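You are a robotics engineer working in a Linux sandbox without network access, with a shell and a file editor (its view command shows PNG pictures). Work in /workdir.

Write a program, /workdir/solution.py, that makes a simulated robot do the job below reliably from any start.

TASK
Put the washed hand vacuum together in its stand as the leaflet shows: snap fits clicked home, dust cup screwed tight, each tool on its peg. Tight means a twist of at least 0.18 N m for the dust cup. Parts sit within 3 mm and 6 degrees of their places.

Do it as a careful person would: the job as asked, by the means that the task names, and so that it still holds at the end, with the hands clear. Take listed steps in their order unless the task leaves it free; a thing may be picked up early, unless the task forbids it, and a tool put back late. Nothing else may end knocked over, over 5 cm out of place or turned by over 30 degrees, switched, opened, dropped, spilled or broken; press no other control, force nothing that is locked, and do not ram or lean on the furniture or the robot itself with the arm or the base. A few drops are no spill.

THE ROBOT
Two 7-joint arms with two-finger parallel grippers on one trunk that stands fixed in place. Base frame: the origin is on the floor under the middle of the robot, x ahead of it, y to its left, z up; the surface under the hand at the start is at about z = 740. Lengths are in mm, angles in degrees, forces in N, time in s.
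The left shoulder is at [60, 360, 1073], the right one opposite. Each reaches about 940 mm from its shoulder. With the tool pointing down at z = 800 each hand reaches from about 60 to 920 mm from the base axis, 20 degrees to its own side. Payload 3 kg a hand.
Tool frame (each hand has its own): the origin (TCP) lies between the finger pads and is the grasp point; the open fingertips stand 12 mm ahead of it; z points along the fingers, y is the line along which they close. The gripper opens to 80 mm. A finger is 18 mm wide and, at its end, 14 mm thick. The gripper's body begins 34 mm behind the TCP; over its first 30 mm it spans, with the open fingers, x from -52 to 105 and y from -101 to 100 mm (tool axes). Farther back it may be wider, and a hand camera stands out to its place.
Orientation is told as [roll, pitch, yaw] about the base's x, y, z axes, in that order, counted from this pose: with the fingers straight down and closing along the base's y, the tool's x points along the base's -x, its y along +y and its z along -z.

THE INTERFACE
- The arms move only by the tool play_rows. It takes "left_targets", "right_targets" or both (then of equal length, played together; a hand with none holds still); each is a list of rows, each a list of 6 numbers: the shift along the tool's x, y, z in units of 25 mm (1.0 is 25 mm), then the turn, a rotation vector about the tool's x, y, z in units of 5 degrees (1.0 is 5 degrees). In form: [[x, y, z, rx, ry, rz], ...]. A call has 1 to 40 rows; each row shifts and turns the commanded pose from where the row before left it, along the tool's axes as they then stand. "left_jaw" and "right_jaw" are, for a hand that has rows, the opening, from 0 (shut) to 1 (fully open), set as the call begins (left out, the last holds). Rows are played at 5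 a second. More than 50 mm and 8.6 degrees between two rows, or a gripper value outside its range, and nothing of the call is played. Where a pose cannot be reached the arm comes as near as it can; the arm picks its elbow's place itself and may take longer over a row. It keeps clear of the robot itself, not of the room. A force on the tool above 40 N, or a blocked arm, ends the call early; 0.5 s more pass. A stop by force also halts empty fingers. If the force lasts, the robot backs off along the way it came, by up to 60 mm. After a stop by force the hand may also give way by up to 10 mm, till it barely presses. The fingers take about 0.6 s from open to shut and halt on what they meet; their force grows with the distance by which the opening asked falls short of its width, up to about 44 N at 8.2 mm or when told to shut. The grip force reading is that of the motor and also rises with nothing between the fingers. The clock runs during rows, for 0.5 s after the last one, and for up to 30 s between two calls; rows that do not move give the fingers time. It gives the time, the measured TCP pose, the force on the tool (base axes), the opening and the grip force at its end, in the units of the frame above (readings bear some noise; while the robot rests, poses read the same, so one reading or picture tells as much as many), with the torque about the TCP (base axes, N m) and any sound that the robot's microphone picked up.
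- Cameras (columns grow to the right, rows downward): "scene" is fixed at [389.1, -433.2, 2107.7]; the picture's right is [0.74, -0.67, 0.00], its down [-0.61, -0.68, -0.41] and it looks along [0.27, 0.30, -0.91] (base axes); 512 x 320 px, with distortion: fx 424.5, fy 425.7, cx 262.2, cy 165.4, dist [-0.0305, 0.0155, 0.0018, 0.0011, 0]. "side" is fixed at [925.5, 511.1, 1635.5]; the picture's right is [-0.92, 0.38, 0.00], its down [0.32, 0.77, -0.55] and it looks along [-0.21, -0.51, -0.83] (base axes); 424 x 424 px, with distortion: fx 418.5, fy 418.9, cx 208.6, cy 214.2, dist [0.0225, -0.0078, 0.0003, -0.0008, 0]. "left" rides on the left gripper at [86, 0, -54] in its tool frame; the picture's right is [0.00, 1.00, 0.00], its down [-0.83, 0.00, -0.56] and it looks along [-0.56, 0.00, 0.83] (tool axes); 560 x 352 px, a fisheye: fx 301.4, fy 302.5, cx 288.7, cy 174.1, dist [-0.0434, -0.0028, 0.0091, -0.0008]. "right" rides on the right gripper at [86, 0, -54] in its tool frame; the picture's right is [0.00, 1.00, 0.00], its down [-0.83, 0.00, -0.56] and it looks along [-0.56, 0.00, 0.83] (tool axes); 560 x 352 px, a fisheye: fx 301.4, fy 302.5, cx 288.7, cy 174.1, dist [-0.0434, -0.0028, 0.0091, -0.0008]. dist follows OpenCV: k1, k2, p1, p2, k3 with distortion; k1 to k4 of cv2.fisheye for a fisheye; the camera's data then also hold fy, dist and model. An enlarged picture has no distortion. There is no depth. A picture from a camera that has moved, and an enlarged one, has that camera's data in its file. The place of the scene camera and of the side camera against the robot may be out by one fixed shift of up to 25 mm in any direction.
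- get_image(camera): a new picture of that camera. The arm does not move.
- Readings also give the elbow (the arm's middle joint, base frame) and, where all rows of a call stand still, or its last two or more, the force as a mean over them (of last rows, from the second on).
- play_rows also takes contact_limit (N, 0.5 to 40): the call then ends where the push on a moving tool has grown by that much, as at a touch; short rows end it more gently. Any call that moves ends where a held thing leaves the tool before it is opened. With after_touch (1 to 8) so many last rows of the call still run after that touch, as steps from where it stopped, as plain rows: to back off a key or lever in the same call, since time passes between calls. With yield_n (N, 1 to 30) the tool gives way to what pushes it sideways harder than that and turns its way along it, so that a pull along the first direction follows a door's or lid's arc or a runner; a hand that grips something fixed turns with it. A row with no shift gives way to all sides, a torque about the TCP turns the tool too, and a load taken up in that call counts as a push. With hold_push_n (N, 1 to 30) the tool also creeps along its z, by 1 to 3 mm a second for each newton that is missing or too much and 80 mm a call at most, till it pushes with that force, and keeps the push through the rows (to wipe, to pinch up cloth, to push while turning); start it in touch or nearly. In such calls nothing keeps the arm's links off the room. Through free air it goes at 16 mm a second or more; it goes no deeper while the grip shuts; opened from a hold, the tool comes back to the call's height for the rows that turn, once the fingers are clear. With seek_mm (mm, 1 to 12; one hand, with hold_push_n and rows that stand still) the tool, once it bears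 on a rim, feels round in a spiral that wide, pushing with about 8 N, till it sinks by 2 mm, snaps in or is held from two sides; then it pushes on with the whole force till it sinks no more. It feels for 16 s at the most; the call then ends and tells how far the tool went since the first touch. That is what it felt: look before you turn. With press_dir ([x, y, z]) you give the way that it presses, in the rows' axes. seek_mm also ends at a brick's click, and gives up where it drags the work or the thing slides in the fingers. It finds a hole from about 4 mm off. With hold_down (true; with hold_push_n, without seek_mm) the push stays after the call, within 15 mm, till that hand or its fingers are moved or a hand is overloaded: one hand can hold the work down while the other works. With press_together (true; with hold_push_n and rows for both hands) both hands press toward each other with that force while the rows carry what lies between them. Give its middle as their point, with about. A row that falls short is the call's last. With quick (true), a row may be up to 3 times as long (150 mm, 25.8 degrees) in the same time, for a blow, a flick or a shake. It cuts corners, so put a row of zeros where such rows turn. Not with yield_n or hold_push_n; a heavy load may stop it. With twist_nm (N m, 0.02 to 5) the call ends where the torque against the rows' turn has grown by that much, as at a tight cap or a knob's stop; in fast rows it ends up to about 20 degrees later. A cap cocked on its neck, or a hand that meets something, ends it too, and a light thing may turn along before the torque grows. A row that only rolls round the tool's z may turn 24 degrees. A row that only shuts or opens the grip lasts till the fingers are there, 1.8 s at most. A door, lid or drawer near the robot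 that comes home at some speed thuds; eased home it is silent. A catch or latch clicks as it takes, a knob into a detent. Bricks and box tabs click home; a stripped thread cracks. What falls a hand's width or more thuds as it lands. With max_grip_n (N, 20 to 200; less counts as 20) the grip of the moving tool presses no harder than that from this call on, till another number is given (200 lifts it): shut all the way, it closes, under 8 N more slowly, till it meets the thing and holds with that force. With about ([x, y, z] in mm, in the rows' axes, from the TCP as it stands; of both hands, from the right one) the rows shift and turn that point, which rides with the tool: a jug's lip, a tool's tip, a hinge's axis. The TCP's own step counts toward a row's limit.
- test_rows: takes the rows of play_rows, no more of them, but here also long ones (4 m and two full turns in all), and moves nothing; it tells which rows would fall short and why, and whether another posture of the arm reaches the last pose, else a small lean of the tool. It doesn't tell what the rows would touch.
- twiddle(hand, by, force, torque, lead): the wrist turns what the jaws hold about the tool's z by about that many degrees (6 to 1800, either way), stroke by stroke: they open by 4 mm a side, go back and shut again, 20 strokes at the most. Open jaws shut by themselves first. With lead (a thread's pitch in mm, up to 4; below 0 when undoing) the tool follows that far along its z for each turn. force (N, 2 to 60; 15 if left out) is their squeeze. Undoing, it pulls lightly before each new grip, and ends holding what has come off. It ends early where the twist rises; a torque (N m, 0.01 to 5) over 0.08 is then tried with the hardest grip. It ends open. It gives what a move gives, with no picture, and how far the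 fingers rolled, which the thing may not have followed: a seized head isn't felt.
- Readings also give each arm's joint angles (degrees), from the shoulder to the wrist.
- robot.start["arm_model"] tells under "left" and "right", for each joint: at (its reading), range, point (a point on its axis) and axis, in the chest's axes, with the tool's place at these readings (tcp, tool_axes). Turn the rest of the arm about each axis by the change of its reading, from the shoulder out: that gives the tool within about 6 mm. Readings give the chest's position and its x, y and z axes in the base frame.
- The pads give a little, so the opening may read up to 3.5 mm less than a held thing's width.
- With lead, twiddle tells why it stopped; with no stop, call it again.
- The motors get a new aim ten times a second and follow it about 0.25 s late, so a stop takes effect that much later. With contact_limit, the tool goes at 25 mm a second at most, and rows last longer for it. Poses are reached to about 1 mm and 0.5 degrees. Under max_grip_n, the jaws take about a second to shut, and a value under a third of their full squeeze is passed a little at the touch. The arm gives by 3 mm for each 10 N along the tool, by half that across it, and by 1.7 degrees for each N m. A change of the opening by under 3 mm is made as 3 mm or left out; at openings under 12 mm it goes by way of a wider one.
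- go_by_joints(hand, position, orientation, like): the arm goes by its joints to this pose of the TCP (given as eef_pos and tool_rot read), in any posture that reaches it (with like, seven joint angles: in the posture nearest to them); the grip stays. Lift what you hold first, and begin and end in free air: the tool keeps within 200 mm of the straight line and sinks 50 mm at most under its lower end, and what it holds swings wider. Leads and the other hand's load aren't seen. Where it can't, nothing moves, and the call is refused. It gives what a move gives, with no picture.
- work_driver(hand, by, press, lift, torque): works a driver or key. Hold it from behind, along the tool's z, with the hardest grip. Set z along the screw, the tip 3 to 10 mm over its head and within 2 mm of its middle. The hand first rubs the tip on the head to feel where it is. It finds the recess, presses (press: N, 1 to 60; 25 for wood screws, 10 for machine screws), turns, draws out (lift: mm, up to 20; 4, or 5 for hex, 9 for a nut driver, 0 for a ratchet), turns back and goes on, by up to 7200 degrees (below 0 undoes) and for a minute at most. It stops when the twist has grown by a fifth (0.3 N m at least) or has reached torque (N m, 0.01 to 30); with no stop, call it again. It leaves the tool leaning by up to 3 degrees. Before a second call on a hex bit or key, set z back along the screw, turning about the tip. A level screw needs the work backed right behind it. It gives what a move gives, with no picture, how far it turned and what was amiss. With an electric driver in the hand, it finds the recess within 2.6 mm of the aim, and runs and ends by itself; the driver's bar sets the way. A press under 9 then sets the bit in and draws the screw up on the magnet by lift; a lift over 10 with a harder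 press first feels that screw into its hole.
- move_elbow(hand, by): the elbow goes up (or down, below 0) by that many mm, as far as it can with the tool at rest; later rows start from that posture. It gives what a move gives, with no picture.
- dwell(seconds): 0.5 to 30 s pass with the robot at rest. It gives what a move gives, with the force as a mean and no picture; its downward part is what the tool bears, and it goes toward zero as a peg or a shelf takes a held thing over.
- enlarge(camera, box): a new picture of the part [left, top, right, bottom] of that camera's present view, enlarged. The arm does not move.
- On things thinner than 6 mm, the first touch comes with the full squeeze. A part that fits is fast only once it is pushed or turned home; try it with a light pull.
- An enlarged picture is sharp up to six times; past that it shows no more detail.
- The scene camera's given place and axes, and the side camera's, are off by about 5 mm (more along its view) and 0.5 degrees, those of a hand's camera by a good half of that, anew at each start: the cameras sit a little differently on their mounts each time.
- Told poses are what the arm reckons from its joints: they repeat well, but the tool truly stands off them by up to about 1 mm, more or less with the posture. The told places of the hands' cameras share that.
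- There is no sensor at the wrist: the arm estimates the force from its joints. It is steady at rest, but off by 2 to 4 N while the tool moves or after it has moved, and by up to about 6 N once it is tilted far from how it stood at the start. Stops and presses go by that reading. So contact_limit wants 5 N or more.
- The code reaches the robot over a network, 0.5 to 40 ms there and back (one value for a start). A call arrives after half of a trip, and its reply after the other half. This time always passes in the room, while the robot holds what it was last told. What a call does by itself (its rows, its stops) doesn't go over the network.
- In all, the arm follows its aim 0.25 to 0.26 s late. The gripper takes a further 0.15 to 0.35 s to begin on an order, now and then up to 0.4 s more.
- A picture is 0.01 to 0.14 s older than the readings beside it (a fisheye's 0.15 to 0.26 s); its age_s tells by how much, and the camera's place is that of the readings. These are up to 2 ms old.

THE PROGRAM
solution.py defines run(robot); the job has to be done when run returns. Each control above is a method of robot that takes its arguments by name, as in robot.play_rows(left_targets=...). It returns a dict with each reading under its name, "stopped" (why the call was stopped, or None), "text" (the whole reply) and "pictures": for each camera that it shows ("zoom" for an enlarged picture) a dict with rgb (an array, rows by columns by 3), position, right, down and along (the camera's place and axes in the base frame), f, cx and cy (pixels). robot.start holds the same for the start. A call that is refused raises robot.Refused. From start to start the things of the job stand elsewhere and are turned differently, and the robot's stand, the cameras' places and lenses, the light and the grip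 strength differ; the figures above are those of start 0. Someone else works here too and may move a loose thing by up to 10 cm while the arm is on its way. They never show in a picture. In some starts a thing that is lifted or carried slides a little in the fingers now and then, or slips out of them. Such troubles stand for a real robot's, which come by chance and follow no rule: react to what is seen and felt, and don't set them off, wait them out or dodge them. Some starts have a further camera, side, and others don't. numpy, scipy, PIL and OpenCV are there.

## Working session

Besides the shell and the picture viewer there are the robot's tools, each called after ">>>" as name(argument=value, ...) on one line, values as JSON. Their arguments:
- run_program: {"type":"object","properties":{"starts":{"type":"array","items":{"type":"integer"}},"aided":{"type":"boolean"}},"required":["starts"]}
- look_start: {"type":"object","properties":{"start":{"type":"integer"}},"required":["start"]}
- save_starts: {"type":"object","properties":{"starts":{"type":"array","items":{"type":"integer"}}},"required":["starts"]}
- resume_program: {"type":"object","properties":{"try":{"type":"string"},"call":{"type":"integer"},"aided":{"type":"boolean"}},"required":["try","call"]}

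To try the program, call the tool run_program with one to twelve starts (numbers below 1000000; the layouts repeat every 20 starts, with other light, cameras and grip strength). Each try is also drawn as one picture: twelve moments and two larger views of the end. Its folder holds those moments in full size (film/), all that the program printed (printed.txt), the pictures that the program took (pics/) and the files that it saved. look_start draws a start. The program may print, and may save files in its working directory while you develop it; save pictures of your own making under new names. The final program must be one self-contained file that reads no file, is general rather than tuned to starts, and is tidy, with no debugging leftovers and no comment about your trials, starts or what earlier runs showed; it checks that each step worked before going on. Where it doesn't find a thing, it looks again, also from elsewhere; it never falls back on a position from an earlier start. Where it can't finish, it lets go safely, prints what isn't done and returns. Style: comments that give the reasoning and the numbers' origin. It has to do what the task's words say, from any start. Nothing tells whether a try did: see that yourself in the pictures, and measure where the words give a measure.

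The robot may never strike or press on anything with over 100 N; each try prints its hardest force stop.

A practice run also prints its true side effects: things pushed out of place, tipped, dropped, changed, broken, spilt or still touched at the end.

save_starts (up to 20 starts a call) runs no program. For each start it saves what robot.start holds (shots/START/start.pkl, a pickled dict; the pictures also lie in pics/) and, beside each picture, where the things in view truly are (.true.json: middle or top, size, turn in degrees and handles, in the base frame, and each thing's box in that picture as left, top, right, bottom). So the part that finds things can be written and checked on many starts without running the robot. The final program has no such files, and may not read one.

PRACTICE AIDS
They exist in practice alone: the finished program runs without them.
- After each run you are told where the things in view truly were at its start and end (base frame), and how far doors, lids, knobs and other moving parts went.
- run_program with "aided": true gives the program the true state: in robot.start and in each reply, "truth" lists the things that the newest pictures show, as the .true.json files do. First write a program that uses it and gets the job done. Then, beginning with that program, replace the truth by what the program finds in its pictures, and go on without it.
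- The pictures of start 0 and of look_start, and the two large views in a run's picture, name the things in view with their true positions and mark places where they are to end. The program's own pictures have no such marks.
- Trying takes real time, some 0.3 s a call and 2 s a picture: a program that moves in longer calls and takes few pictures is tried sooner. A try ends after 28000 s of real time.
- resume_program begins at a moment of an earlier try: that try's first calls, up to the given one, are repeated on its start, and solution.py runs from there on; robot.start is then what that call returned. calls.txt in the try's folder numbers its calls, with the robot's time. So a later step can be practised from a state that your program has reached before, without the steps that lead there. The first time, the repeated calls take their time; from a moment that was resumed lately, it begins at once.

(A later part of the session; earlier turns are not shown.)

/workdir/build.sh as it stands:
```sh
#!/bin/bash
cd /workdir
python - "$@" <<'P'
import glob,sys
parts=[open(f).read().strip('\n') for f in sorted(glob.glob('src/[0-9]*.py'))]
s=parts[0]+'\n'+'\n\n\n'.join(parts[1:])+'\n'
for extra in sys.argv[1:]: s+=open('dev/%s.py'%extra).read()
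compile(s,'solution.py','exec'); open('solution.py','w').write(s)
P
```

```bash
cd /workdir && cat src/70_planner.py; cat dev/ringonly.py dev/chaos.py
```

```text
# ======================================================================================
# Planning grasps and paths
# ======================================================================================

# T: the tool in the part's frame. width: of the part between the pads.
Grasp = namedtuple("Grasp", "cost T width")
# Where a hand takes or leaves a part: the part's pose, how far above it the hand arrives, and in what posture.
Station = namedtuple("Station", "cost part rise posture")
Move = namedtuple("Move", "cost name to_seat arm grasp source target")

EASY_POSTURE = np.array([0, 25, 0, 100, 0, 55, 0.0])        # elbow up, hand down over the table
# Starts for the search of postures: the forearm rolled either way, the hand rolled either way.
SEEDS = np.array([EASY_POSTURE + (0, 0, 0, 0, forearm, 0, hand) for forearm in (0, -115, 115) for hand in (-135, -30, 70)])
SECOND_GRIP = 2.0       # what it costs to set a part down and take it anew; an easy move costs under 1, an awkward one 4
STROKE = 90             # degrees that the cup is turned with one grip; a longer stroke would magnify a miss of its axis
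RING_WALL = 3.6         # mm, as the jaws read it
RING_DROP = 10.0        # the ring is let go this far up the neck, where the fingertips are still above the motor's body


def grasp_at(name, lean, height, closing=0, shallow=0):
    """Pinches the part at that height, the hand leaning from its axis; above zero, the camera is on the side of its top."""
    T = shift(0, 0, height) @ turn(Z, closing) @ shift(shallow * np.sign(lean), 0, 0) @ turn(Y, lean) @ DOWN @ shift(0, 0, -PAD)
    x, y, z = apply(inverse(T), SHAPES[name].edge_at).T
    width = 2 * np.abs(y[(np.abs(x) < 9) & (z > -6.5) & (z < 12)]).max(initial=0)
    return Grasp(0.5 * (min(abs(lean), 180 - abs(lean)) / 45) ** 1.5 + shallow / 5, T, width)


@functools.lru_cache(maxsize=None)
def grasps_for(name):
    """The grasps that suit a part, cheapest first: straight along its axis is best."""
    shape, grasps = SHAPES[name], []
    for rank, pinch in enumerate(PARTS[name].pinches):
        height, *more = np.atleast_1d(pinch)
        width = min(grasp_at(name, lean, height, *more).width for lean in (0, 180))
        for lean in (0, -10, 10) if name == "ring" else range(-90, 91, 10) if name == "foam" else range(-170, 181, 10):
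            # A leaning pad reaches lower with its corner, so it is lifted till it is off any shoulder there.
            lifted = (grasp_at(name, lean, height + lift, *more) for lift in range(7))
            grasp = next((g for g in lifted if g.width < width + 1.5), grasp_at(name, lean, height, *more))
            behind_pads = box_balls([BODY_BOXES[0], *finger_boxes(grasp.width - 4)[[1, 2, 4, 5]]], 4, 0)
            if shape.distance(apply(grasp.T, behind_pads[:, :3] + 3 * Z)).min() > 0:
                grasps.append(grasp._replace(cost=grasp.cost + 0.2 * rank))
    if name == "ring":      # lying flat, it slips from a light pinch; the pads' lowest corners take it by its wall
        for lean, side in itertools.product((0, -25, 25, -45, 45), (-1, 1)):
            corner = shift(3 * np.sign(lean), side * (shape.radius - RING_WALL / 2), 3)
            grasps.append(Grasp(1 + abs(lean) / 20, corner @ turn(Y, lean) @ DOWN @ shift(9 * np.sign(lean), 0, -12), RING_WALL))
    if 30 < shape.height < 70:      # by its two ends, for when it has rolled up against something
        grasps.append(Grasp(3, shift(shape.middle) @ turn(Y, -90) @ turn(Z, 90) @ shift(0, 0, -PAD), shape.height))
        grasps.append(grasps[-1]._replace(T=grasps[-1].T @ turn(Z, 180)))
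    return sorted(grasps, key=lambda grasp: grasp.cost)


def posture_cost(chain, joints):
    """Postures near a joint's limit, or with the arm stretched, leave no room for corrections."""
    spare = np.minimum(joints - chain.low, chain.high - joints)
    return (np.sum(np.maximum(1 - spare / 25, 0) ** 2, 1) + np.maximum((60 - joints[:, 3]) / 22, 0) ** 2
            + 0.1 * np.sum(((joints - EASY_POSTURE) / 90) ** 2, 1))


def postures_for(chain, goals, seeds=SEEDS):
    """The best posture for each goal, and its cost (infinite if out of reach)."""
    joints, reached = chain.solve(np.repeat(goals, len(seeds), 0), np.tile(seeds, (len(goals), 1)), 25, margin=8)
    cost = np.where(reached & (joints[:, 3] > 35), posture_cost(chain, joints), np.inf).reshape(len(goals), -1)
    return joints.reshape(len(goals), -1, 7)[np.arange(len(goals)), cost.argmin(1)], cost.min(1)


class Planner:
    RISES = np.array([0, 12, 28, 48, 72, 100, 130, 165, 200])       # heights at which the way down is checked

    def __init__(self, bench, arms):
        self.bench, self.arms = bench, arms
        self.failed = []        # grasps that have led to trouble: others are tried before them

    def stations(self, name, parts, grasp, opening, least_rise=0, arms=None, steepest=95, skip=None):
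        """Of these poses of a part, the best for each arm to come straight down on with this grasp.

        Gives a dict from arm to Station, without the arms that can't do it.
        """
        tools = parts @ grasp.T
        tilt = np.degrees(np.arccos(np.clip(-tools[:, 2, 2], -1, 1)))
        hand, skip, fits = hand_balls(round(opening)), (name,) if skip is None else skip, tilt <= steepest
        if fits.any():
            fits[fits] = self.bench.clearance(placed(hand, tools[fits]), skip) > 0
        if not fits.any():
            return {}
        parts, tools, tilt, balls = parts[fits], tools[fits], tilt[fits], placed(hand, tools[fits])
        room = np.array([self.bench.clearance(balls + (0, 0, rise, 0), skip) for rise in self.RISES])
        lowest = np.minimum((balls[..., 2] - balls[..., 3]).min(1), Thing(name, parts[0]).foot)
        # The hand arrives above all loose parts, and with room to spare for the swing of a move by the joints.
        free = (lowest + self.RISES[:, None] > OVERHEAD) & (self.RISES[:, None] >= least_rise) & (room > 12)
        level = free.argmax(0)
        room = np.where(free.any(0), np.minimum.accumulate(room)[level, np.arange(len(level))], -1)
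        cost = 2 * np.maximum(1 - room / 8, 0) ** 2 + 0.3 * (tilt / 45) ** 2 + np.where(room > 0, 0, np.inf)
        hovers = tools.copy()
        hovers[:, 2, 3] += self.RISES[level]
        best = {}
        for arm in arms or self.arms:
            low, strain = postures_for(arm.chain, tools)
            high, reached = arm.chain.solve(hovers, low, margin=8)
            links = np.concatenate([arm.chain.link_balls(low), arm.chain.link_balls(high)], 1)
            good = reached & (np.abs(high - low).max(1) < 45) & (high[:, 3] > 35) & (self.bench.clearance(links) > 0)
            total = np.where(good, cost + (strain + posture_cost(arm.chain, high)) / 2, np.inf)
            k = total.argmin()
            if total[k] < np.inf:
                best[arm] = Station(total[k], parts[k], self.RISES[level[k]], high[k])
        return best

    @staticmethod
    def alike(name, T, any_heading=False):
        """The poses of a part that can't be told from T (or, where it is to stand free, any heading)."""
        degrees = np.arange(0, 360, 15 if SHAPES[name].round or any_heading and T[2, 2] > 0.99 else 180)
        if SHAPES[name].round and abs(T[2, 2]) < 0.85:       # a lying part can be taken from above only
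            degrees = heading(T[2]) + np.add.outer((0, 180), (0, -4, 4, -8, 8, -14, 14, -22, 22)).ravel()
        poses = np.array([T @ turn(Z, d) for d in degrees])
        if name in SOFT and T[2, 2] < 0.5:
            poses = np.concatenate([poses, poses @ about(turn(X, 180), SHAPES[name].middle)])
        return poses

    def move(self, name, source, target, to_seat, worst=np.inf):
        """The cheapest way for one hand to take the part at `source` and leave it at `target`, or None."""
        best = None
        sources, targets = self.alike(name, source), self.alike(name, target, not to_seat)
        for grasp in grasps_for(name):
            if grasp.cost + 0.5 > min(worst, best.cost if best else np.inf):
                break
            if (targets @ grasp.T)[:, 2, 2].min() > 0.1:      # the hand would end up pointing upward
                continue
            # Fingers that close on the ring's wall must not have a tray's rim between them.
            grounds = [surface_under((sources @ grasp.T @ shift(0, y, 12))[:, :3, 3], self.bench.supports()) for y in (-16, 16)]
            usable = (grounds[0] == grounds[1]) | (grasp.width != RING_WALL)
            takes = self.stations(name, sources[usable], grasp, grasp.width + 10, 48, steepest=72)
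            leaves = takes and self.stations(name, targets, grasp, grasp.width + 7,
                                             PARTS[name].travel + 22 if to_seat else 28, list(takes))
            for arm, leave in leaves.items():
                cost = grasp.cost + takes[arm].cost + leave.cost + 0.7 * sum(grasp is g for g in self.failed)
                if cost < min(worst, best.cost if best else np.inf):
                    best = Move(cost, name, to_seat, arm, grasp, takes[arm], leave)
        return best

    def stand_up(self, name, T, spots, worst=np.inf):
        """The move that stands a part on the first of the spots that can be got at, or None."""
        return next(filter(None, (self.move(name, T, shift(spot), False, worst) for spot in spots)), None)

    def onward(self, name, T, worst=np.inf):
        """The move from T to the seat, or else to a free place where the part stands and can be taken anew; or None."""
        bench = self.bench
        seat = raised(bench.seat(name), RING_DROP if name == "ring" else 0)
        direct = self.move(name, T, seat, True, worst)
        # A second grip is worth it only if the direct move is a poor one.
        limit = (direct.cost if direct else worst) - SECOND_GRIP
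        spots = (spot for spot in bench.free_spots(name, SHAPES[name].radius)[:4] if self.move(name, shift(spot), seat, True, limit))
        halt = self.stand_up(name, T, spots, limit) if limit > 2.5 else None
        return halt._replace(cost=halt.cost + SECOND_GRIP) if halt else direct

    def lay_down(self, name):
        """The move that lays a part on a free place, pointing so that it can be taken on from there; or None.

        That is for parts that lie where no leaning hand gets at them, or that stand on their heads:
        no hand can turn those over in one go.
        """
        shape, best = SHAPES[name], None
        sides = sorted((rest for rest in shape.rests() if abs(rest[2, 2]) < 0.7), key=lambda rest: apply(rest, shape.middle)[2])
        for side, spot in itertools.product(sides, self.bench.free_spots(name, shape.bound)[:6]):
            for degrees in range(0, 360, 45):
                halt, worst = shift(spot) @ turn(Z, degrees) @ side, best.cost if best else np.inf
                there = self.move(name, self.bench.things[name].T, halt, False, worst - 1)
                onward = there and self.onward(name, halt, worst - there.cost)
                if onward:
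                    best = there._replace(cost=there.cost + onward.cost)
            if best:
                break
        return best

    def first_move(self, name):
        """The next move on a part's way to its seat, or None."""
        bench, part = self.bench, self.bench.things[name]
        if name == "ring" and abs(part.axis[2]) < 0.5:      # on its edge, it is to be pushed over
            return None
        move = self.onward(name, part.T) or name != "ring" and self.lay_down(name)
        # Perhaps a neighbour is in the way: the nearest that can be moved is set aside, well clear of the vacuum.
        for other in sorted((bench.things[n] for n in bench.loose()), key=lambda other: other.distance(part.skin).min()):
            if not move and other.name not in (name, "ring") and other.distance(part.skin).min() < 70:
                spots = [spot for spot in bench.free_spots(other.name, other.shape.radius) if np.linalg.norm(spot - part.centre) > 130]
                spots.sort(key=lambda spot: np.linalg.norm(spot - bench.seat("battery")[:3, 3]) < 200)
                move = self.stand_up(other.name, other.T, spots[:8]) or self.lay_down(other.name)
        return move

    def pushes(self, part, degrees):
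        """Yields the ways that a part can be pushed at that heading, each with the tool poses from which that can start."""
        bench, ahead, fingers = self.bench, turn(Z, degrees), box_balls(finger_boxes(0), 6, 0)
        leans = [np.eye(4), *(turn(Z, toward) @ turn(Y, lean) for lean in (15, 30, 45) for toward in range(0, 360, 45))]
        tools = np.array([shift(part.centre) @ ahead @ lean @ turn(Z, roll) @ DOWN @ shift(0, 0, -12)
                          for lean in leans for roll in range(0, 360, 30)])
        # The shut fingers reach just below the part's middle, and begin a few mm behind it (or inside the ring).
        tools[:, 2, 3] += max(part.centre[2] - 3, part.foot + 1.8) - placed(fingers, tools)[..., 2].min(1)
        tools = np.concatenate([some[np.abs(part.distance(placed(fingers, some)[..., :3]).min(1) - 7) < 3]
                                for some in (shift(-back * ahead[:3, 0]) @ tools for back in range(0, 90, 5))])
        # The part's core and the strip under it must pass freely; what the rest grazes only guides it.
        core = apply(part.T, part.shape.skin * (0.4, 0.4, 1))
        core[::2, 2] = np.maximum(core[::2, 2] - part.shape.radius, part.foot) + 3
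        others = [thing for thing in bench.things.values() if thing is not part and thing.distance(core).min() > 0]
        for way in np.outer(range(0, 220, 15), ahead[:3, 0]):
            if len(tools):
                tools = tools[bench.clearance(placed(hand_balls(0), shift(way) @ tools), (part.name,)) > 0]
            if (not len(tools) or any(thing.distance(core + way).min() < 0 for thing in others)
                    or part.centre[0] + way[0] < bench.things["stand"].centre[0] - APRON):
                return
            if way.any():
                yield way, tools

    def shove(self, name):
        """How to push a part into the open: the arm, its station (the tool points down from that), and the way."""
        part, fingertips = self.bench.things[name], Grasp(0, DOWN, 0)
        rolls = part.shape.round and abs(part.axis[2]) < 0.3

        def cost(way):
            """The taller a neighbour, the farther it keeps the hand off. And a part that is set rolling may not stop."""
            crowding = sum(max(1 - t.distance(part.skin + way).min() / (30 + t.skin[:, 2].max() - TABLE_Z), 0) ** 2
                           for t in self.bench.things.values() if t is not part)
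            stretch = max(np.linalg.norm((part.centre + way)[:2]) - 850, 0) / 50        # the hands reach to 920 mm
            return crowding + stretch + np.linalg.norm(way) / 600 + 10 * rolls * np.linalg.norm(np.cross(unit(way), part.axis))

        pushes = [push for more in range(0, 360, 30) for push in self.pushes(part, heading(part.axis) + more)]
        for way, tools in sorted(pushes, key=lambda push: cost(push[0])):
            starts = self.stations(name, tools @ DOWN, fingertips, 0, skip=())
            for arm, start in sorted(starts.items(), key=lambda item: item[1].cost):
                if self.stations(name, (shift(way) @ start.part)[None], fingertips, 0, arms=[arm]):
                    return arm, start, way
        raise Trouble(f"no hand can get at the {name}")

    def viewpoint(self, thing, end_on=False):
        """From where a hand's camera has a near, free, new view of a thing, or of one of its ends: (arm, pose, posture)."""
        others, back = self.bench.others(thing), inverse(thing.T)
        # The hand points down and stands back, so that the thing is seen 35 degrees from the vertical, past the fingers.
        tools = np.array([shift(*thing.centre[:2], z) @ turn(Z, yaw) @ DOWN
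                          @ shift(0.7 * (z - CAMERA[2] - thing.centre[2]) - CAMERA[0], 0, 0)
                          for z in max(thing.skin[:, 2].max() + 50, 920) + np.array([0, 55, 110]) for yaw in range(0, 360, 20)])
        tools = tools[self.bench.clearance(placed(hand_balls(80), tools)) > 15]
        cost = []
        for eye in tools[:, :3, :3] @ CAMERA + tools[:, :3, 3]:
            points = apply(thing.T, thing.shape.skin[thing.shape.skin_seen_from(apply(back, eye))[:60]])
            hidden = np.any([np.zeros(len(points)), *(o.shape.blocks(*(apply(inverse(o.T), p) for p in (points, eye)))
                                                      for o in others)], 0).mean()
            stale = sum(max(1 - np.linalg.norm(eye - used) / 120, 0) for name, used in self.bench.used_eyes if name == thing.name)
            cost.append(8 * hidden + 2 * stale + np.linalg.norm(eye - thing.centre) / 100
                        - 8 * end_on * abs(unit(eye - thing.centre) @ thing.axis))
        choices = []
        for arm in self.arms if len(tools) else ():
            postures, strain = postures_for(arm.chain, tools, SEEDS[:3])
            total = np.where(self.bench.clearance(arm.chain.link_balls(postures)) > 0, strain + cost, np.inf) \
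                + np.linalg.norm(arm.T[:3, 3] - thing.centre) / 300
            choices.append((total.min(), arm, tools[total.argmin()], postures[total.argmin()]))
        if not any(choice[0] < np.inf for choice in choices):
            raise Trouble(f"no camera can get near the {thing.name}")
        return min(choices, key=lambda choice: choice[0])[1:]

    def screwing(self):
        """Who holds the motor from the side and who turns the cup from above: (arm, grasp, station) for each."""
        hold, twist = grasp_at("motor", 86, 14), grasp_at("cup", 0, 50)
        motors, cups = (self.alike(name, self.bench.things[name].T) for name in ("motor", "cup"))
        plans = []
        for holder, turner in itertools.permutations(self.arms):
            # The turner's stroke begins at one heading of the cup and ends some headings before it.
            tools = cups @ twist.T
            first, first_cost = postures_for(turner.chain, tools, SEEDS[:3])
            ends = np.roll(tools, STROKE // 15, 0)
            last, reached = turner.chain.solve(ends, first + STROKE * np.eye(7)[6] * (turner.chain.axis[6] @ turner.chain.tool[:3, 2]))
            strain = np.where(reached, first_cost + posture_cost(turner.chain, last), np.inf)
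            k = strain.argmin()
            turning = strain[k] < np.inf and self.stations("cup", cups[k:k + 1], twist, twist.width + 8, 48, [turner]).get(turner)
            if not turning:
                continue
            swept = np.concatenate([*turner.chain.link_balls(np.array([first[k], last[k], turning.posture])),
                                    *placed(WRIST_BALLS, tools[k:k + 1])])
            for motor in motors:
                holding = self.stations("motor", motor[None], hold, hold.width + 12, 48, [holder], skip=("motor", "ring")).get(holder)
                if holding:
                    low, _ = holder.chain.solve((motor @ hold.T)[None], holding.posture)
                    room = gaps(holder.chain.link_balls(low)[0], swept).min()
                    if room > 0:
                        plans.append((holding.cost + strain[k] / 2 + max(1 - room / 60, 0),
                                      (holder, hold, holding), (turner, twist, turning)))
        if not plans:
            raise Trouble("the two hands can't both get at the vacuum")
        return min(plans, key=lambda plan: plan[0])[1:]

    def path(self, arm, goal, posture):
        """Postures to pass on a free way to the goal: straight in the joints if that will do, else round about."""
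        start, balls = arm.joints, arm.balls()
        other = next(a for a in self.arms if a is not arm)
        beside = np.concatenate([other.chain.link_balls(other.joints[None])[0], placed(other.balls()[::12], other.T[None])[0]])

        def places(joints):
            return arm.chain.forward(joints)[0][:, :3, 3]

        def room(joints):
            hand, links = placed(balls, arm.chain.forward(joints)[0]), arm.chain.link_balls(joints)
            both = np.concatenate([hand[:, ::12], links], 1)
            return np.min([self.bench.clearance(np.concatenate([hand, links], 1)), gaps(both, beside).min((1, 2)) - 10,
                           (hand[..., 2] - hand[..., 3]).min(1) - OVERHEAD + 15,
                           (hand[..., 0] - hand[..., 3]).min(1) - 230], 0)       # the trunk is behind that

        ends = list(zip(room(np.array([start, posture])), (arm.T[:3, 3], goal[:3, 3])))

        @functools.lru_cache(maxsize=None)
        def clear(a, b):
            """The way may be no tighter than its two ends, and keeps 25 mm of room where it is far from both."""
            joints = np.linspace(a, b, math.ceil(np.abs(np.subtract(b, a)).max() / 2.5) + 2)
            wanted = [min(there, 10) - 5 + np.linalg.norm(places(joints) - end, axis=1) / 8 for there, end in ends]
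            return np.all(room(joints) > np.minimum(25, np.minimum(*wanted)))

        def hoist(way):
            """How far the way lifts a held part above its two ends. From high up, one that slips would bounce off the table."""
            heights = places(np.linspace(way[:-1], way[1:], 7).reshape(-1, 7))[:, 2]
            return heights.max() - heights[[0, -1]].max() if arm.held else 0

        def effort(way):
            return np.linalg.norm(np.diff(way, axis=0) * (2, 2, 2, 2, 1, 1, 0.5), axis=1).sum() + 10 * len(way) + 4 * hoist(way)

        def via(gone, turned, height):
            """The posture, if any, with those shares of the straight line and of the turn done, and at least that high."""
            seed = start + turned * (posture - start)
            T = pose(arm.chain.forward(seed[None])[0][0, :3, :3], between(arm.T, goal, gone)[:3, 3])
            joints, reached = arm.chain.solve(raised(T, max(height - T[2, 3], 0))[None], seed)
            return list(joints[reached])

        if hoist([start, posture]) < 15 and clear(tuple(start), tuple(posture)):
            return [start, posture]
        drawn_in = EASY_POSTURE + (0, -25, 0, 15, 0, 10, (start[6] + posture[6]) / 2)
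        ways, random = [], np.random.default_rng(0)
        for height in range(930, 1131, 25):
            middles = [[], [drawn_in], *(via(0.5, turned, height) for turned in (0.15, 0.5, 0.85))]
            ways += [[start, *up, *middle, *down, posture]
                     for up, middle, down in itertools.product(([], via(0, 0, height)), middles, ([], via(1, 1, height)))]
        ways += [[start, np.clip((start + posture) / 2 + random.normal((0, -15, 0, 0, 0, 0, 0), 25),
                                 arm.chain.low + 10, arm.chain.high - 10), posture] for _ in range(80)]
        for way in sorted(ways, key=effort):
            if all(clear(tuple(a), tuple(b)) for a, b in zip(way, way[1:])):
                return way
        raise Trouble(f"no free way for the {arm.side} arm")

class _Stop(BaseException): pass
_inst=Job.install
def _i2(self,name):
    _inst(self,name)
    if name=='ring': raise _Stop
Job.install=_i2
_run0=run
def run(robot):
    try: _run0(robot)
    except _Stop: print('RING SEATED')
CHAOS_PARTS=['ring']
def _mode(arm):
    if _rng[0] is None: _rng[0]=np.random.default_rng(int(abs(arm.link.robot.start['left_eef_pos'][0])*10+abs(arm.link.robot.start['right_eef_pos'][1])*1000)+CHAOS_SEED)
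    if arm.held not in _plan: _plan[arm.held]='none' if _rng[0].random()>2 or arm.held not in CHAOS_PARTS else _rng[0].choice(['lift','carry','near'],p=CHAOS_MODES)
    return None if arm.held in _dropped else _plan[arm.held]
CHAOS_MODES=[0.4,0.4,0.2]; TRIES=3; CHAOS_SEED=5

# ---- chaos: drop each part once ----
_rng=[None]; _dropped=set()
def _drop(arm):
    arm.jaws(arm.opening+_rng[0].uniform(3.2,6)); arm.play([Arm.STILL]*4); arm.jaws(0,max_grip_n=GRIP)
    _log('## CHAOS drop',arm.held,_r(arm.T[:3,3])); _dropped.add(arm.held)
    arm.must_go_on('left the tool')
_reach=Arm.reach; _hop=Arm.hop; _plan={}
def _mode(arm):
    if _rng[0] is None: _rng[0]=np.random.default_rng(int(abs(arm.link.robot.start['left_eef_pos'][0])*10+abs(arm.link.robot.start['right_eef_pos'][1])*1000)+CHAOS_SEED)
    if arm.held not in _plan: _plan[arm.held]='none' if _rng[0].random()>(0.8 if arm.held=='ring' else CHAOS_P) or arm.held not in CHAOS_PARTS else _rng[0].choice(['lift','carry','near'],p=CHAOS_MODES)
    return None if arm.held in _dropped else _plan[arm.held]
def _creach(self,goal,**o):
    if self.held and _mode(self)=='lift' and goal[2,3]-self.aim[2,3]>60 and not o:
        _reach(self,between(self.aim,goal,_rng[0].uniform(0.5,1))); _drop(self)
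    return _reach(self,goal,**o)
def _chop(self,goal,posture):
    if self.held and _mode(self)=='carry':
        j=self.joints+(posture-self.joints)*_rng[0].uniform(0.3,1); _hop(self,self.chain.forward(j[None])[0][0],j); _drop(self)
    return _hop(self,goal,posture)
_insert=Job.insert
def _cinsert(self,arm,station):
    if _mode(arm)=='near':
        g=raised(station.part,station.rise)@inverse(arm.grip); self.travel(arm,g,station.posture)
        for _ in range(20):
            a=_rng[0].uniform(0,6.28); d=_rng[0].uniform(25,55)*np.array([math.cos(a),math.sin(a),0])
            if self.bench.clearance(placed(arm.balls(),np.array([shift(d)@g,shift(d/2)@g]))).min()>10: arm.reach(shift(d)@g); break
        _drop(arm)
    return _insert(self,arm,station)
Job.insert=_cinsert
Arm.reach=_creach; Arm.hop=_chop
CHAOS_SEED=2; CHAOS_P=0.3; CHAOS_PARTS=list(PARTS); TRIES=4; CHAOS_MODES=[0,0.15,0.85]
```

```bash
cd /workdir && sed -n 120,236p src/30_views.py; grep -n "def resting_slack" -A14 src/*.py
```

```text
                u, v = self.pixels(spots[self.shows(spots)]).astype(int).T
                # The table is what isn't wood-coloured, and of that the brighter part.
                table = cues[v, u][cues[v, u, 1] - cues[v, u, 2] < 0.35]
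                self.mount.whites.append(np.median(table[table[:, 0] >= np.percentile(table[:, 0], 40)], 0))
                cues -= self.mount.whites[-1]
            else:
                cues -= np.median(self.mount.whites, 0)
            misses = (np.min([np.sum(((cues - look[:3]) / look[[3, 4, 4]]) ** 2, 2) for look in np.float32(looks).reshape(-1, 5)], 0)
                      for looks in PAINTS.values())
            self.kept["paints"] = np.array([np.round(100 * np.exp(-miss / 4)).astype(np.int8) for miss in misses])
        return self.kept["paints"]

    def edges_near(self, points, tangents, reach):
        """Looks across each model edge, `reach` mm to either side.

        Gives the direction in space in which it looked, and for 31 places along it the offset in mm
        and the strength (0 to 1) of the picture edge there.
        """
        uv = self.pixels(points)
        slopes = np.stack([self.pixels(points + 0.1 * e) - uv for e in np.eye(3)], 1) / 0.1
        along = unit(np.einsum("nk,nkj->nj", tangents, slopes))
        across = along[:, ::-1] * (1, -1)
        direction = np.einsum("nkj,nj->nk", slopes, across)
        scale = np.maximum(np.linalg.norm(direction, axis=1), 1e-3)         # pixels per mm
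        step = max(0.5, reach * np.median(scale) / 15)
        blur = 1.0 if step < 1.4 else 2.0 if step < 2.8 else 4.0
        places = np.arange(-17, 18) * step
        line = uv[:, None] + places[:, None] * across[:, None]
        profile = sum(self.tones(line + aside * along[:, None], blur) for aside in (-2, 0, 2)) / 3
        contrast = np.sqrt(np.mean((profile[:, 2:] - profile[:, :-2]) ** 2, 2)) / (2 * step) * 2.5 * math.hypot(blur, 1)
        left, middle, right = contrast[:, :-2], contrast[:, 1:-1], contrast[:, 2:]
        peak = (middle > left) & (middle >= right)
        fine = 0.5 * (left - right) / np.minimum(left + right - 2 * middle, -1e-6)
        offset = (places[2:-2] + np.clip(fine, -0.5, 0.5) * step) / scale[:, None]
        # A step of 8 on this scale is 8 % in brightness: plain to see, and well above the grain.
        return unit(direction), offset, np.where(peak, middle ** 2 / (middle ** 2 + 8.0 ** 2), 0)


def visible_edges(thing, view, others=()):
    index = thing.shape.edges_seen_from(apply(inverse(thing.T), view.eye))
    others = [o for o in others if o is not thing]
    return index[view.shows(apply(thing.T, thing.shape.edge_at[index]), others)]


def fit(things, views, slack, others=(), reaches=(3.0, 1.5, 0.8), mounts=(), axes=np.eye(3)):
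    """Moves the things till their edges lie on those of the pictures.

    slack gives for each thing how far its pose may be out (mm along the three axes, then degrees
    about them). The places of the cameras in `mounts` are fitted too. Returns for each thing the
    share of its visible edge points that found an edge within half of the last reach.
    """
    spread = np.concatenate([np.asarray(s, float) * (1, 1, 1, *[math.radians(1)] * 3) for s in slack]
                            + [MOUNT_SLACK] * len(mounts))
    moved = np.zeros(len(spread))
    found = [0.0] * len(things)
    for reach in reaches:
        blocks = []
        for (k, thing), view in itertools.product(enumerate(things), views):
            if np.linalg.norm(thing.centre - view.eye) > SIGHT + thing.shape.bound:
                continue
            index = visible_edges(thing, view, [*things, *others])
            if len(index) < 10:
                continue
            points = apply(thing.T, thing.shape.edge_at[index])
            direction, offset, strength = view.edges_near(points, thing.shape.tangent[index] @ thing.T[:3, :3].T, reach)
            slope = np.zeros((len(index), len(spread) // 6, 6))
            slope[:, k] = np.c_[direction @ axes, np.cross(points - thing.centre, direction) @ axes]
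            if view.mount in mounts:
                own = view.T[:3, :3]
                slope[:, len(things) + mounts.index(view.mount)] = -np.c_[
                    direction @ own, np.cross(points - view.eye, direction) @ own]
            blocks.append((slope.reshape(len(index), -1) * spread, offset, strength, np.full(len(index), k)))
        if not blocks:
            break
        slope, offset, strength, owner = (np.concatenate(column) for column in zip(*blocks))
        step = np.zeros(len(spread))        # in units of the slack, so that the prior is the identity
        for width in reach * np.array([0.6, 0.5, 0.4, 0.33, 0.27, 0.27]):
            miss = offset - (slope @ step)[:, None]
            vote = strength * np.exp(-0.5 * (miss / width) ** 2)
            share = vote / (vote.sum(1, keepdims=True) + 0.1)
            # Neighbouring points err together, so each counts as a measurement good to 1 mm only.
            weight = share.sum(1)
            step = np.linalg.solve(slope.T @ (slope * weight[:, None]) + np.eye(len(step)),
                                   slope.T @ np.sum(share * offset, 1) - moved)
        moved += step
        miss = offset - (slope @ step)[:, None]
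        hit = np.max(strength * np.exp(-0.5 * (2 * miss / reach) ** 2), 1)
        changes = (step * spread).reshape(-1, 6)
        for k, thing in enumerate(things):
            thing.T = about(nudge((changes[k].reshape(2, 3) @ axes.T).ravel()), thing.centre) @ thing.T
            found[k] = hit[owner == k].mean() if np.any(owner == k) else 0.0
        for mount, change in zip(mounts, changes[len(things):]):
            mount.T = mount.T @ nudge(change)
    return found


def refit(thing, views, slack, others=(), axes=np.eye(3)):
    """Fits one thing with a narrow, a middling and a wide search, and keeps what the pictures bear out best.

    A wide search could lock onto a neighbouring edge although the thing is just where it was thought.
    So the farther a result lies beyond the slack, the more edges it has to show.
    """
    others, guesses = [o for o in others if o is not thing], []
    searches = [(thing.T, 1, (1.5, 0.8, 0.8)), (thing.T, 2, (3, 1.5, 0.8, 0.8)), (thing.T, 5, (9, 5, 2.5, 1.3, 0.8))]
    if thing.name == "ring":        # its edges lie so close that a fit can mix them up; it then shows less than 0.75 of them
        jolts = np.random.default_rng(0).normal(0, np.multiply(slack, (2, 2, 2, *[math.radians(6)] * 3)), (25, 6))
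        searches += [(about(nudge((jolt.reshape(2, 3) @ axes.T).ravel()), thing.centre) @ thing.T, 5, (5, 2.5, 1.3, 0.8)) for jolt in jolts]
    for T, scale, reaches in searches:
        if len(guesses) >= 3 and max(share for _, share, _ in guesses) > 0.75:
            break
        guess = copy.copy(thing)
        guess.T = T
        share, = fit([guess], views, [scale * np.array(slack)], others, reaches, axes=axes)
        move = np.r_[(guess.centre - thing.centre) @ axes, np.degrees(rotvec(guess.T[:3, :3] @ thing.T[:3, :3].T)) @ axes]
        guesses.append((share - 0.006 * np.linalg.norm(move / np.maximum(slack, 0.2)), share, guess.T))
    _, share, thing.T = max(guesses, key=lambda guess: guess[0])
    return share
src/35_finder.py:142:def resting_slack(thing, mm):
src/35_finder.py-143-    """What may be unknown about a thing that rests on something: mostly its place and its heading."""
src/35_finder.py-144-    # What lies may lie across a rim. For the flat ring, only a close look can tell.
src/35_finder.py-145-    if abs(thing.axis[2]) < 0.99 or thing.name == "ring" and mm <= 1:
src/35_finder.py-146-        return mm, mm, mm ** 2 / 6 + 0.1, 2, 2, 3 * mm
src/35_finder.py-147-    return mm, mm, 0.2, 0.1, 0.1, 0.01 if thing.shape.round else 120 * mm / max(thing.shape.radius, 20)
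```

```bash
cd /workdir && ./build.sh debug chaos ringonly && tail -3 solution.py && cat dev/ringlog.py
```

```text
    if arm.held not in _plan: _plan[arm.held]='none' if _rng[0].random()>2 or arm.held not in CHAOS_PARTS else _rng[0].choice(['lift','carry','near'],p=CHAOS_MODES)
    return None if arm.held in _dropped else _plan[arm.held]
CHAOS_MODES=[0.4,0.4,0.2]; TRIES=3; CHAOS_SEED=5
import sys,re
L=open(sys.argv[1]).read().split('\n'); i=next(k for k,l in enumerate(L) if 'CHAOS drop ring' in l) if any('CHAOS drop ring' in l for l in L) else 0
pin=[]; intake=False; last=None
for l in L[i:]:
    if l.startswith('>> install filter'): break
    if l.startswith('>> take'): intake=True
    if intake and ' n4 ' in l and ' w ' in l:
        w,f=l.split(' w ')[1].split()[:2]
        if not pin or pin[-1][0]!='@': pass
        if float(w)<52: pin.append(w+'/'+f); last=l[:l.index(' Tz')]
        continue
    if l.startswith(('>> take','>> shove','>> put_down','>> insert','!! TROUBLE in take','!! TROUBLE in shove','!! TROUBLE in insert','##')) or 'map ring' in l or (intake and ' ring share' in l):
        if pin: print('     pinch',len(pin),' '.join(pin[-12:]),'|',last); pin=[]
        if ' ring share' in l and float(l.split('share ')[1][:4])<0.4: continue
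        print(re.sub(r' moved.*deg','',l)[:150])
    if l.startswith(('!!','>> insert')): intake=False
```

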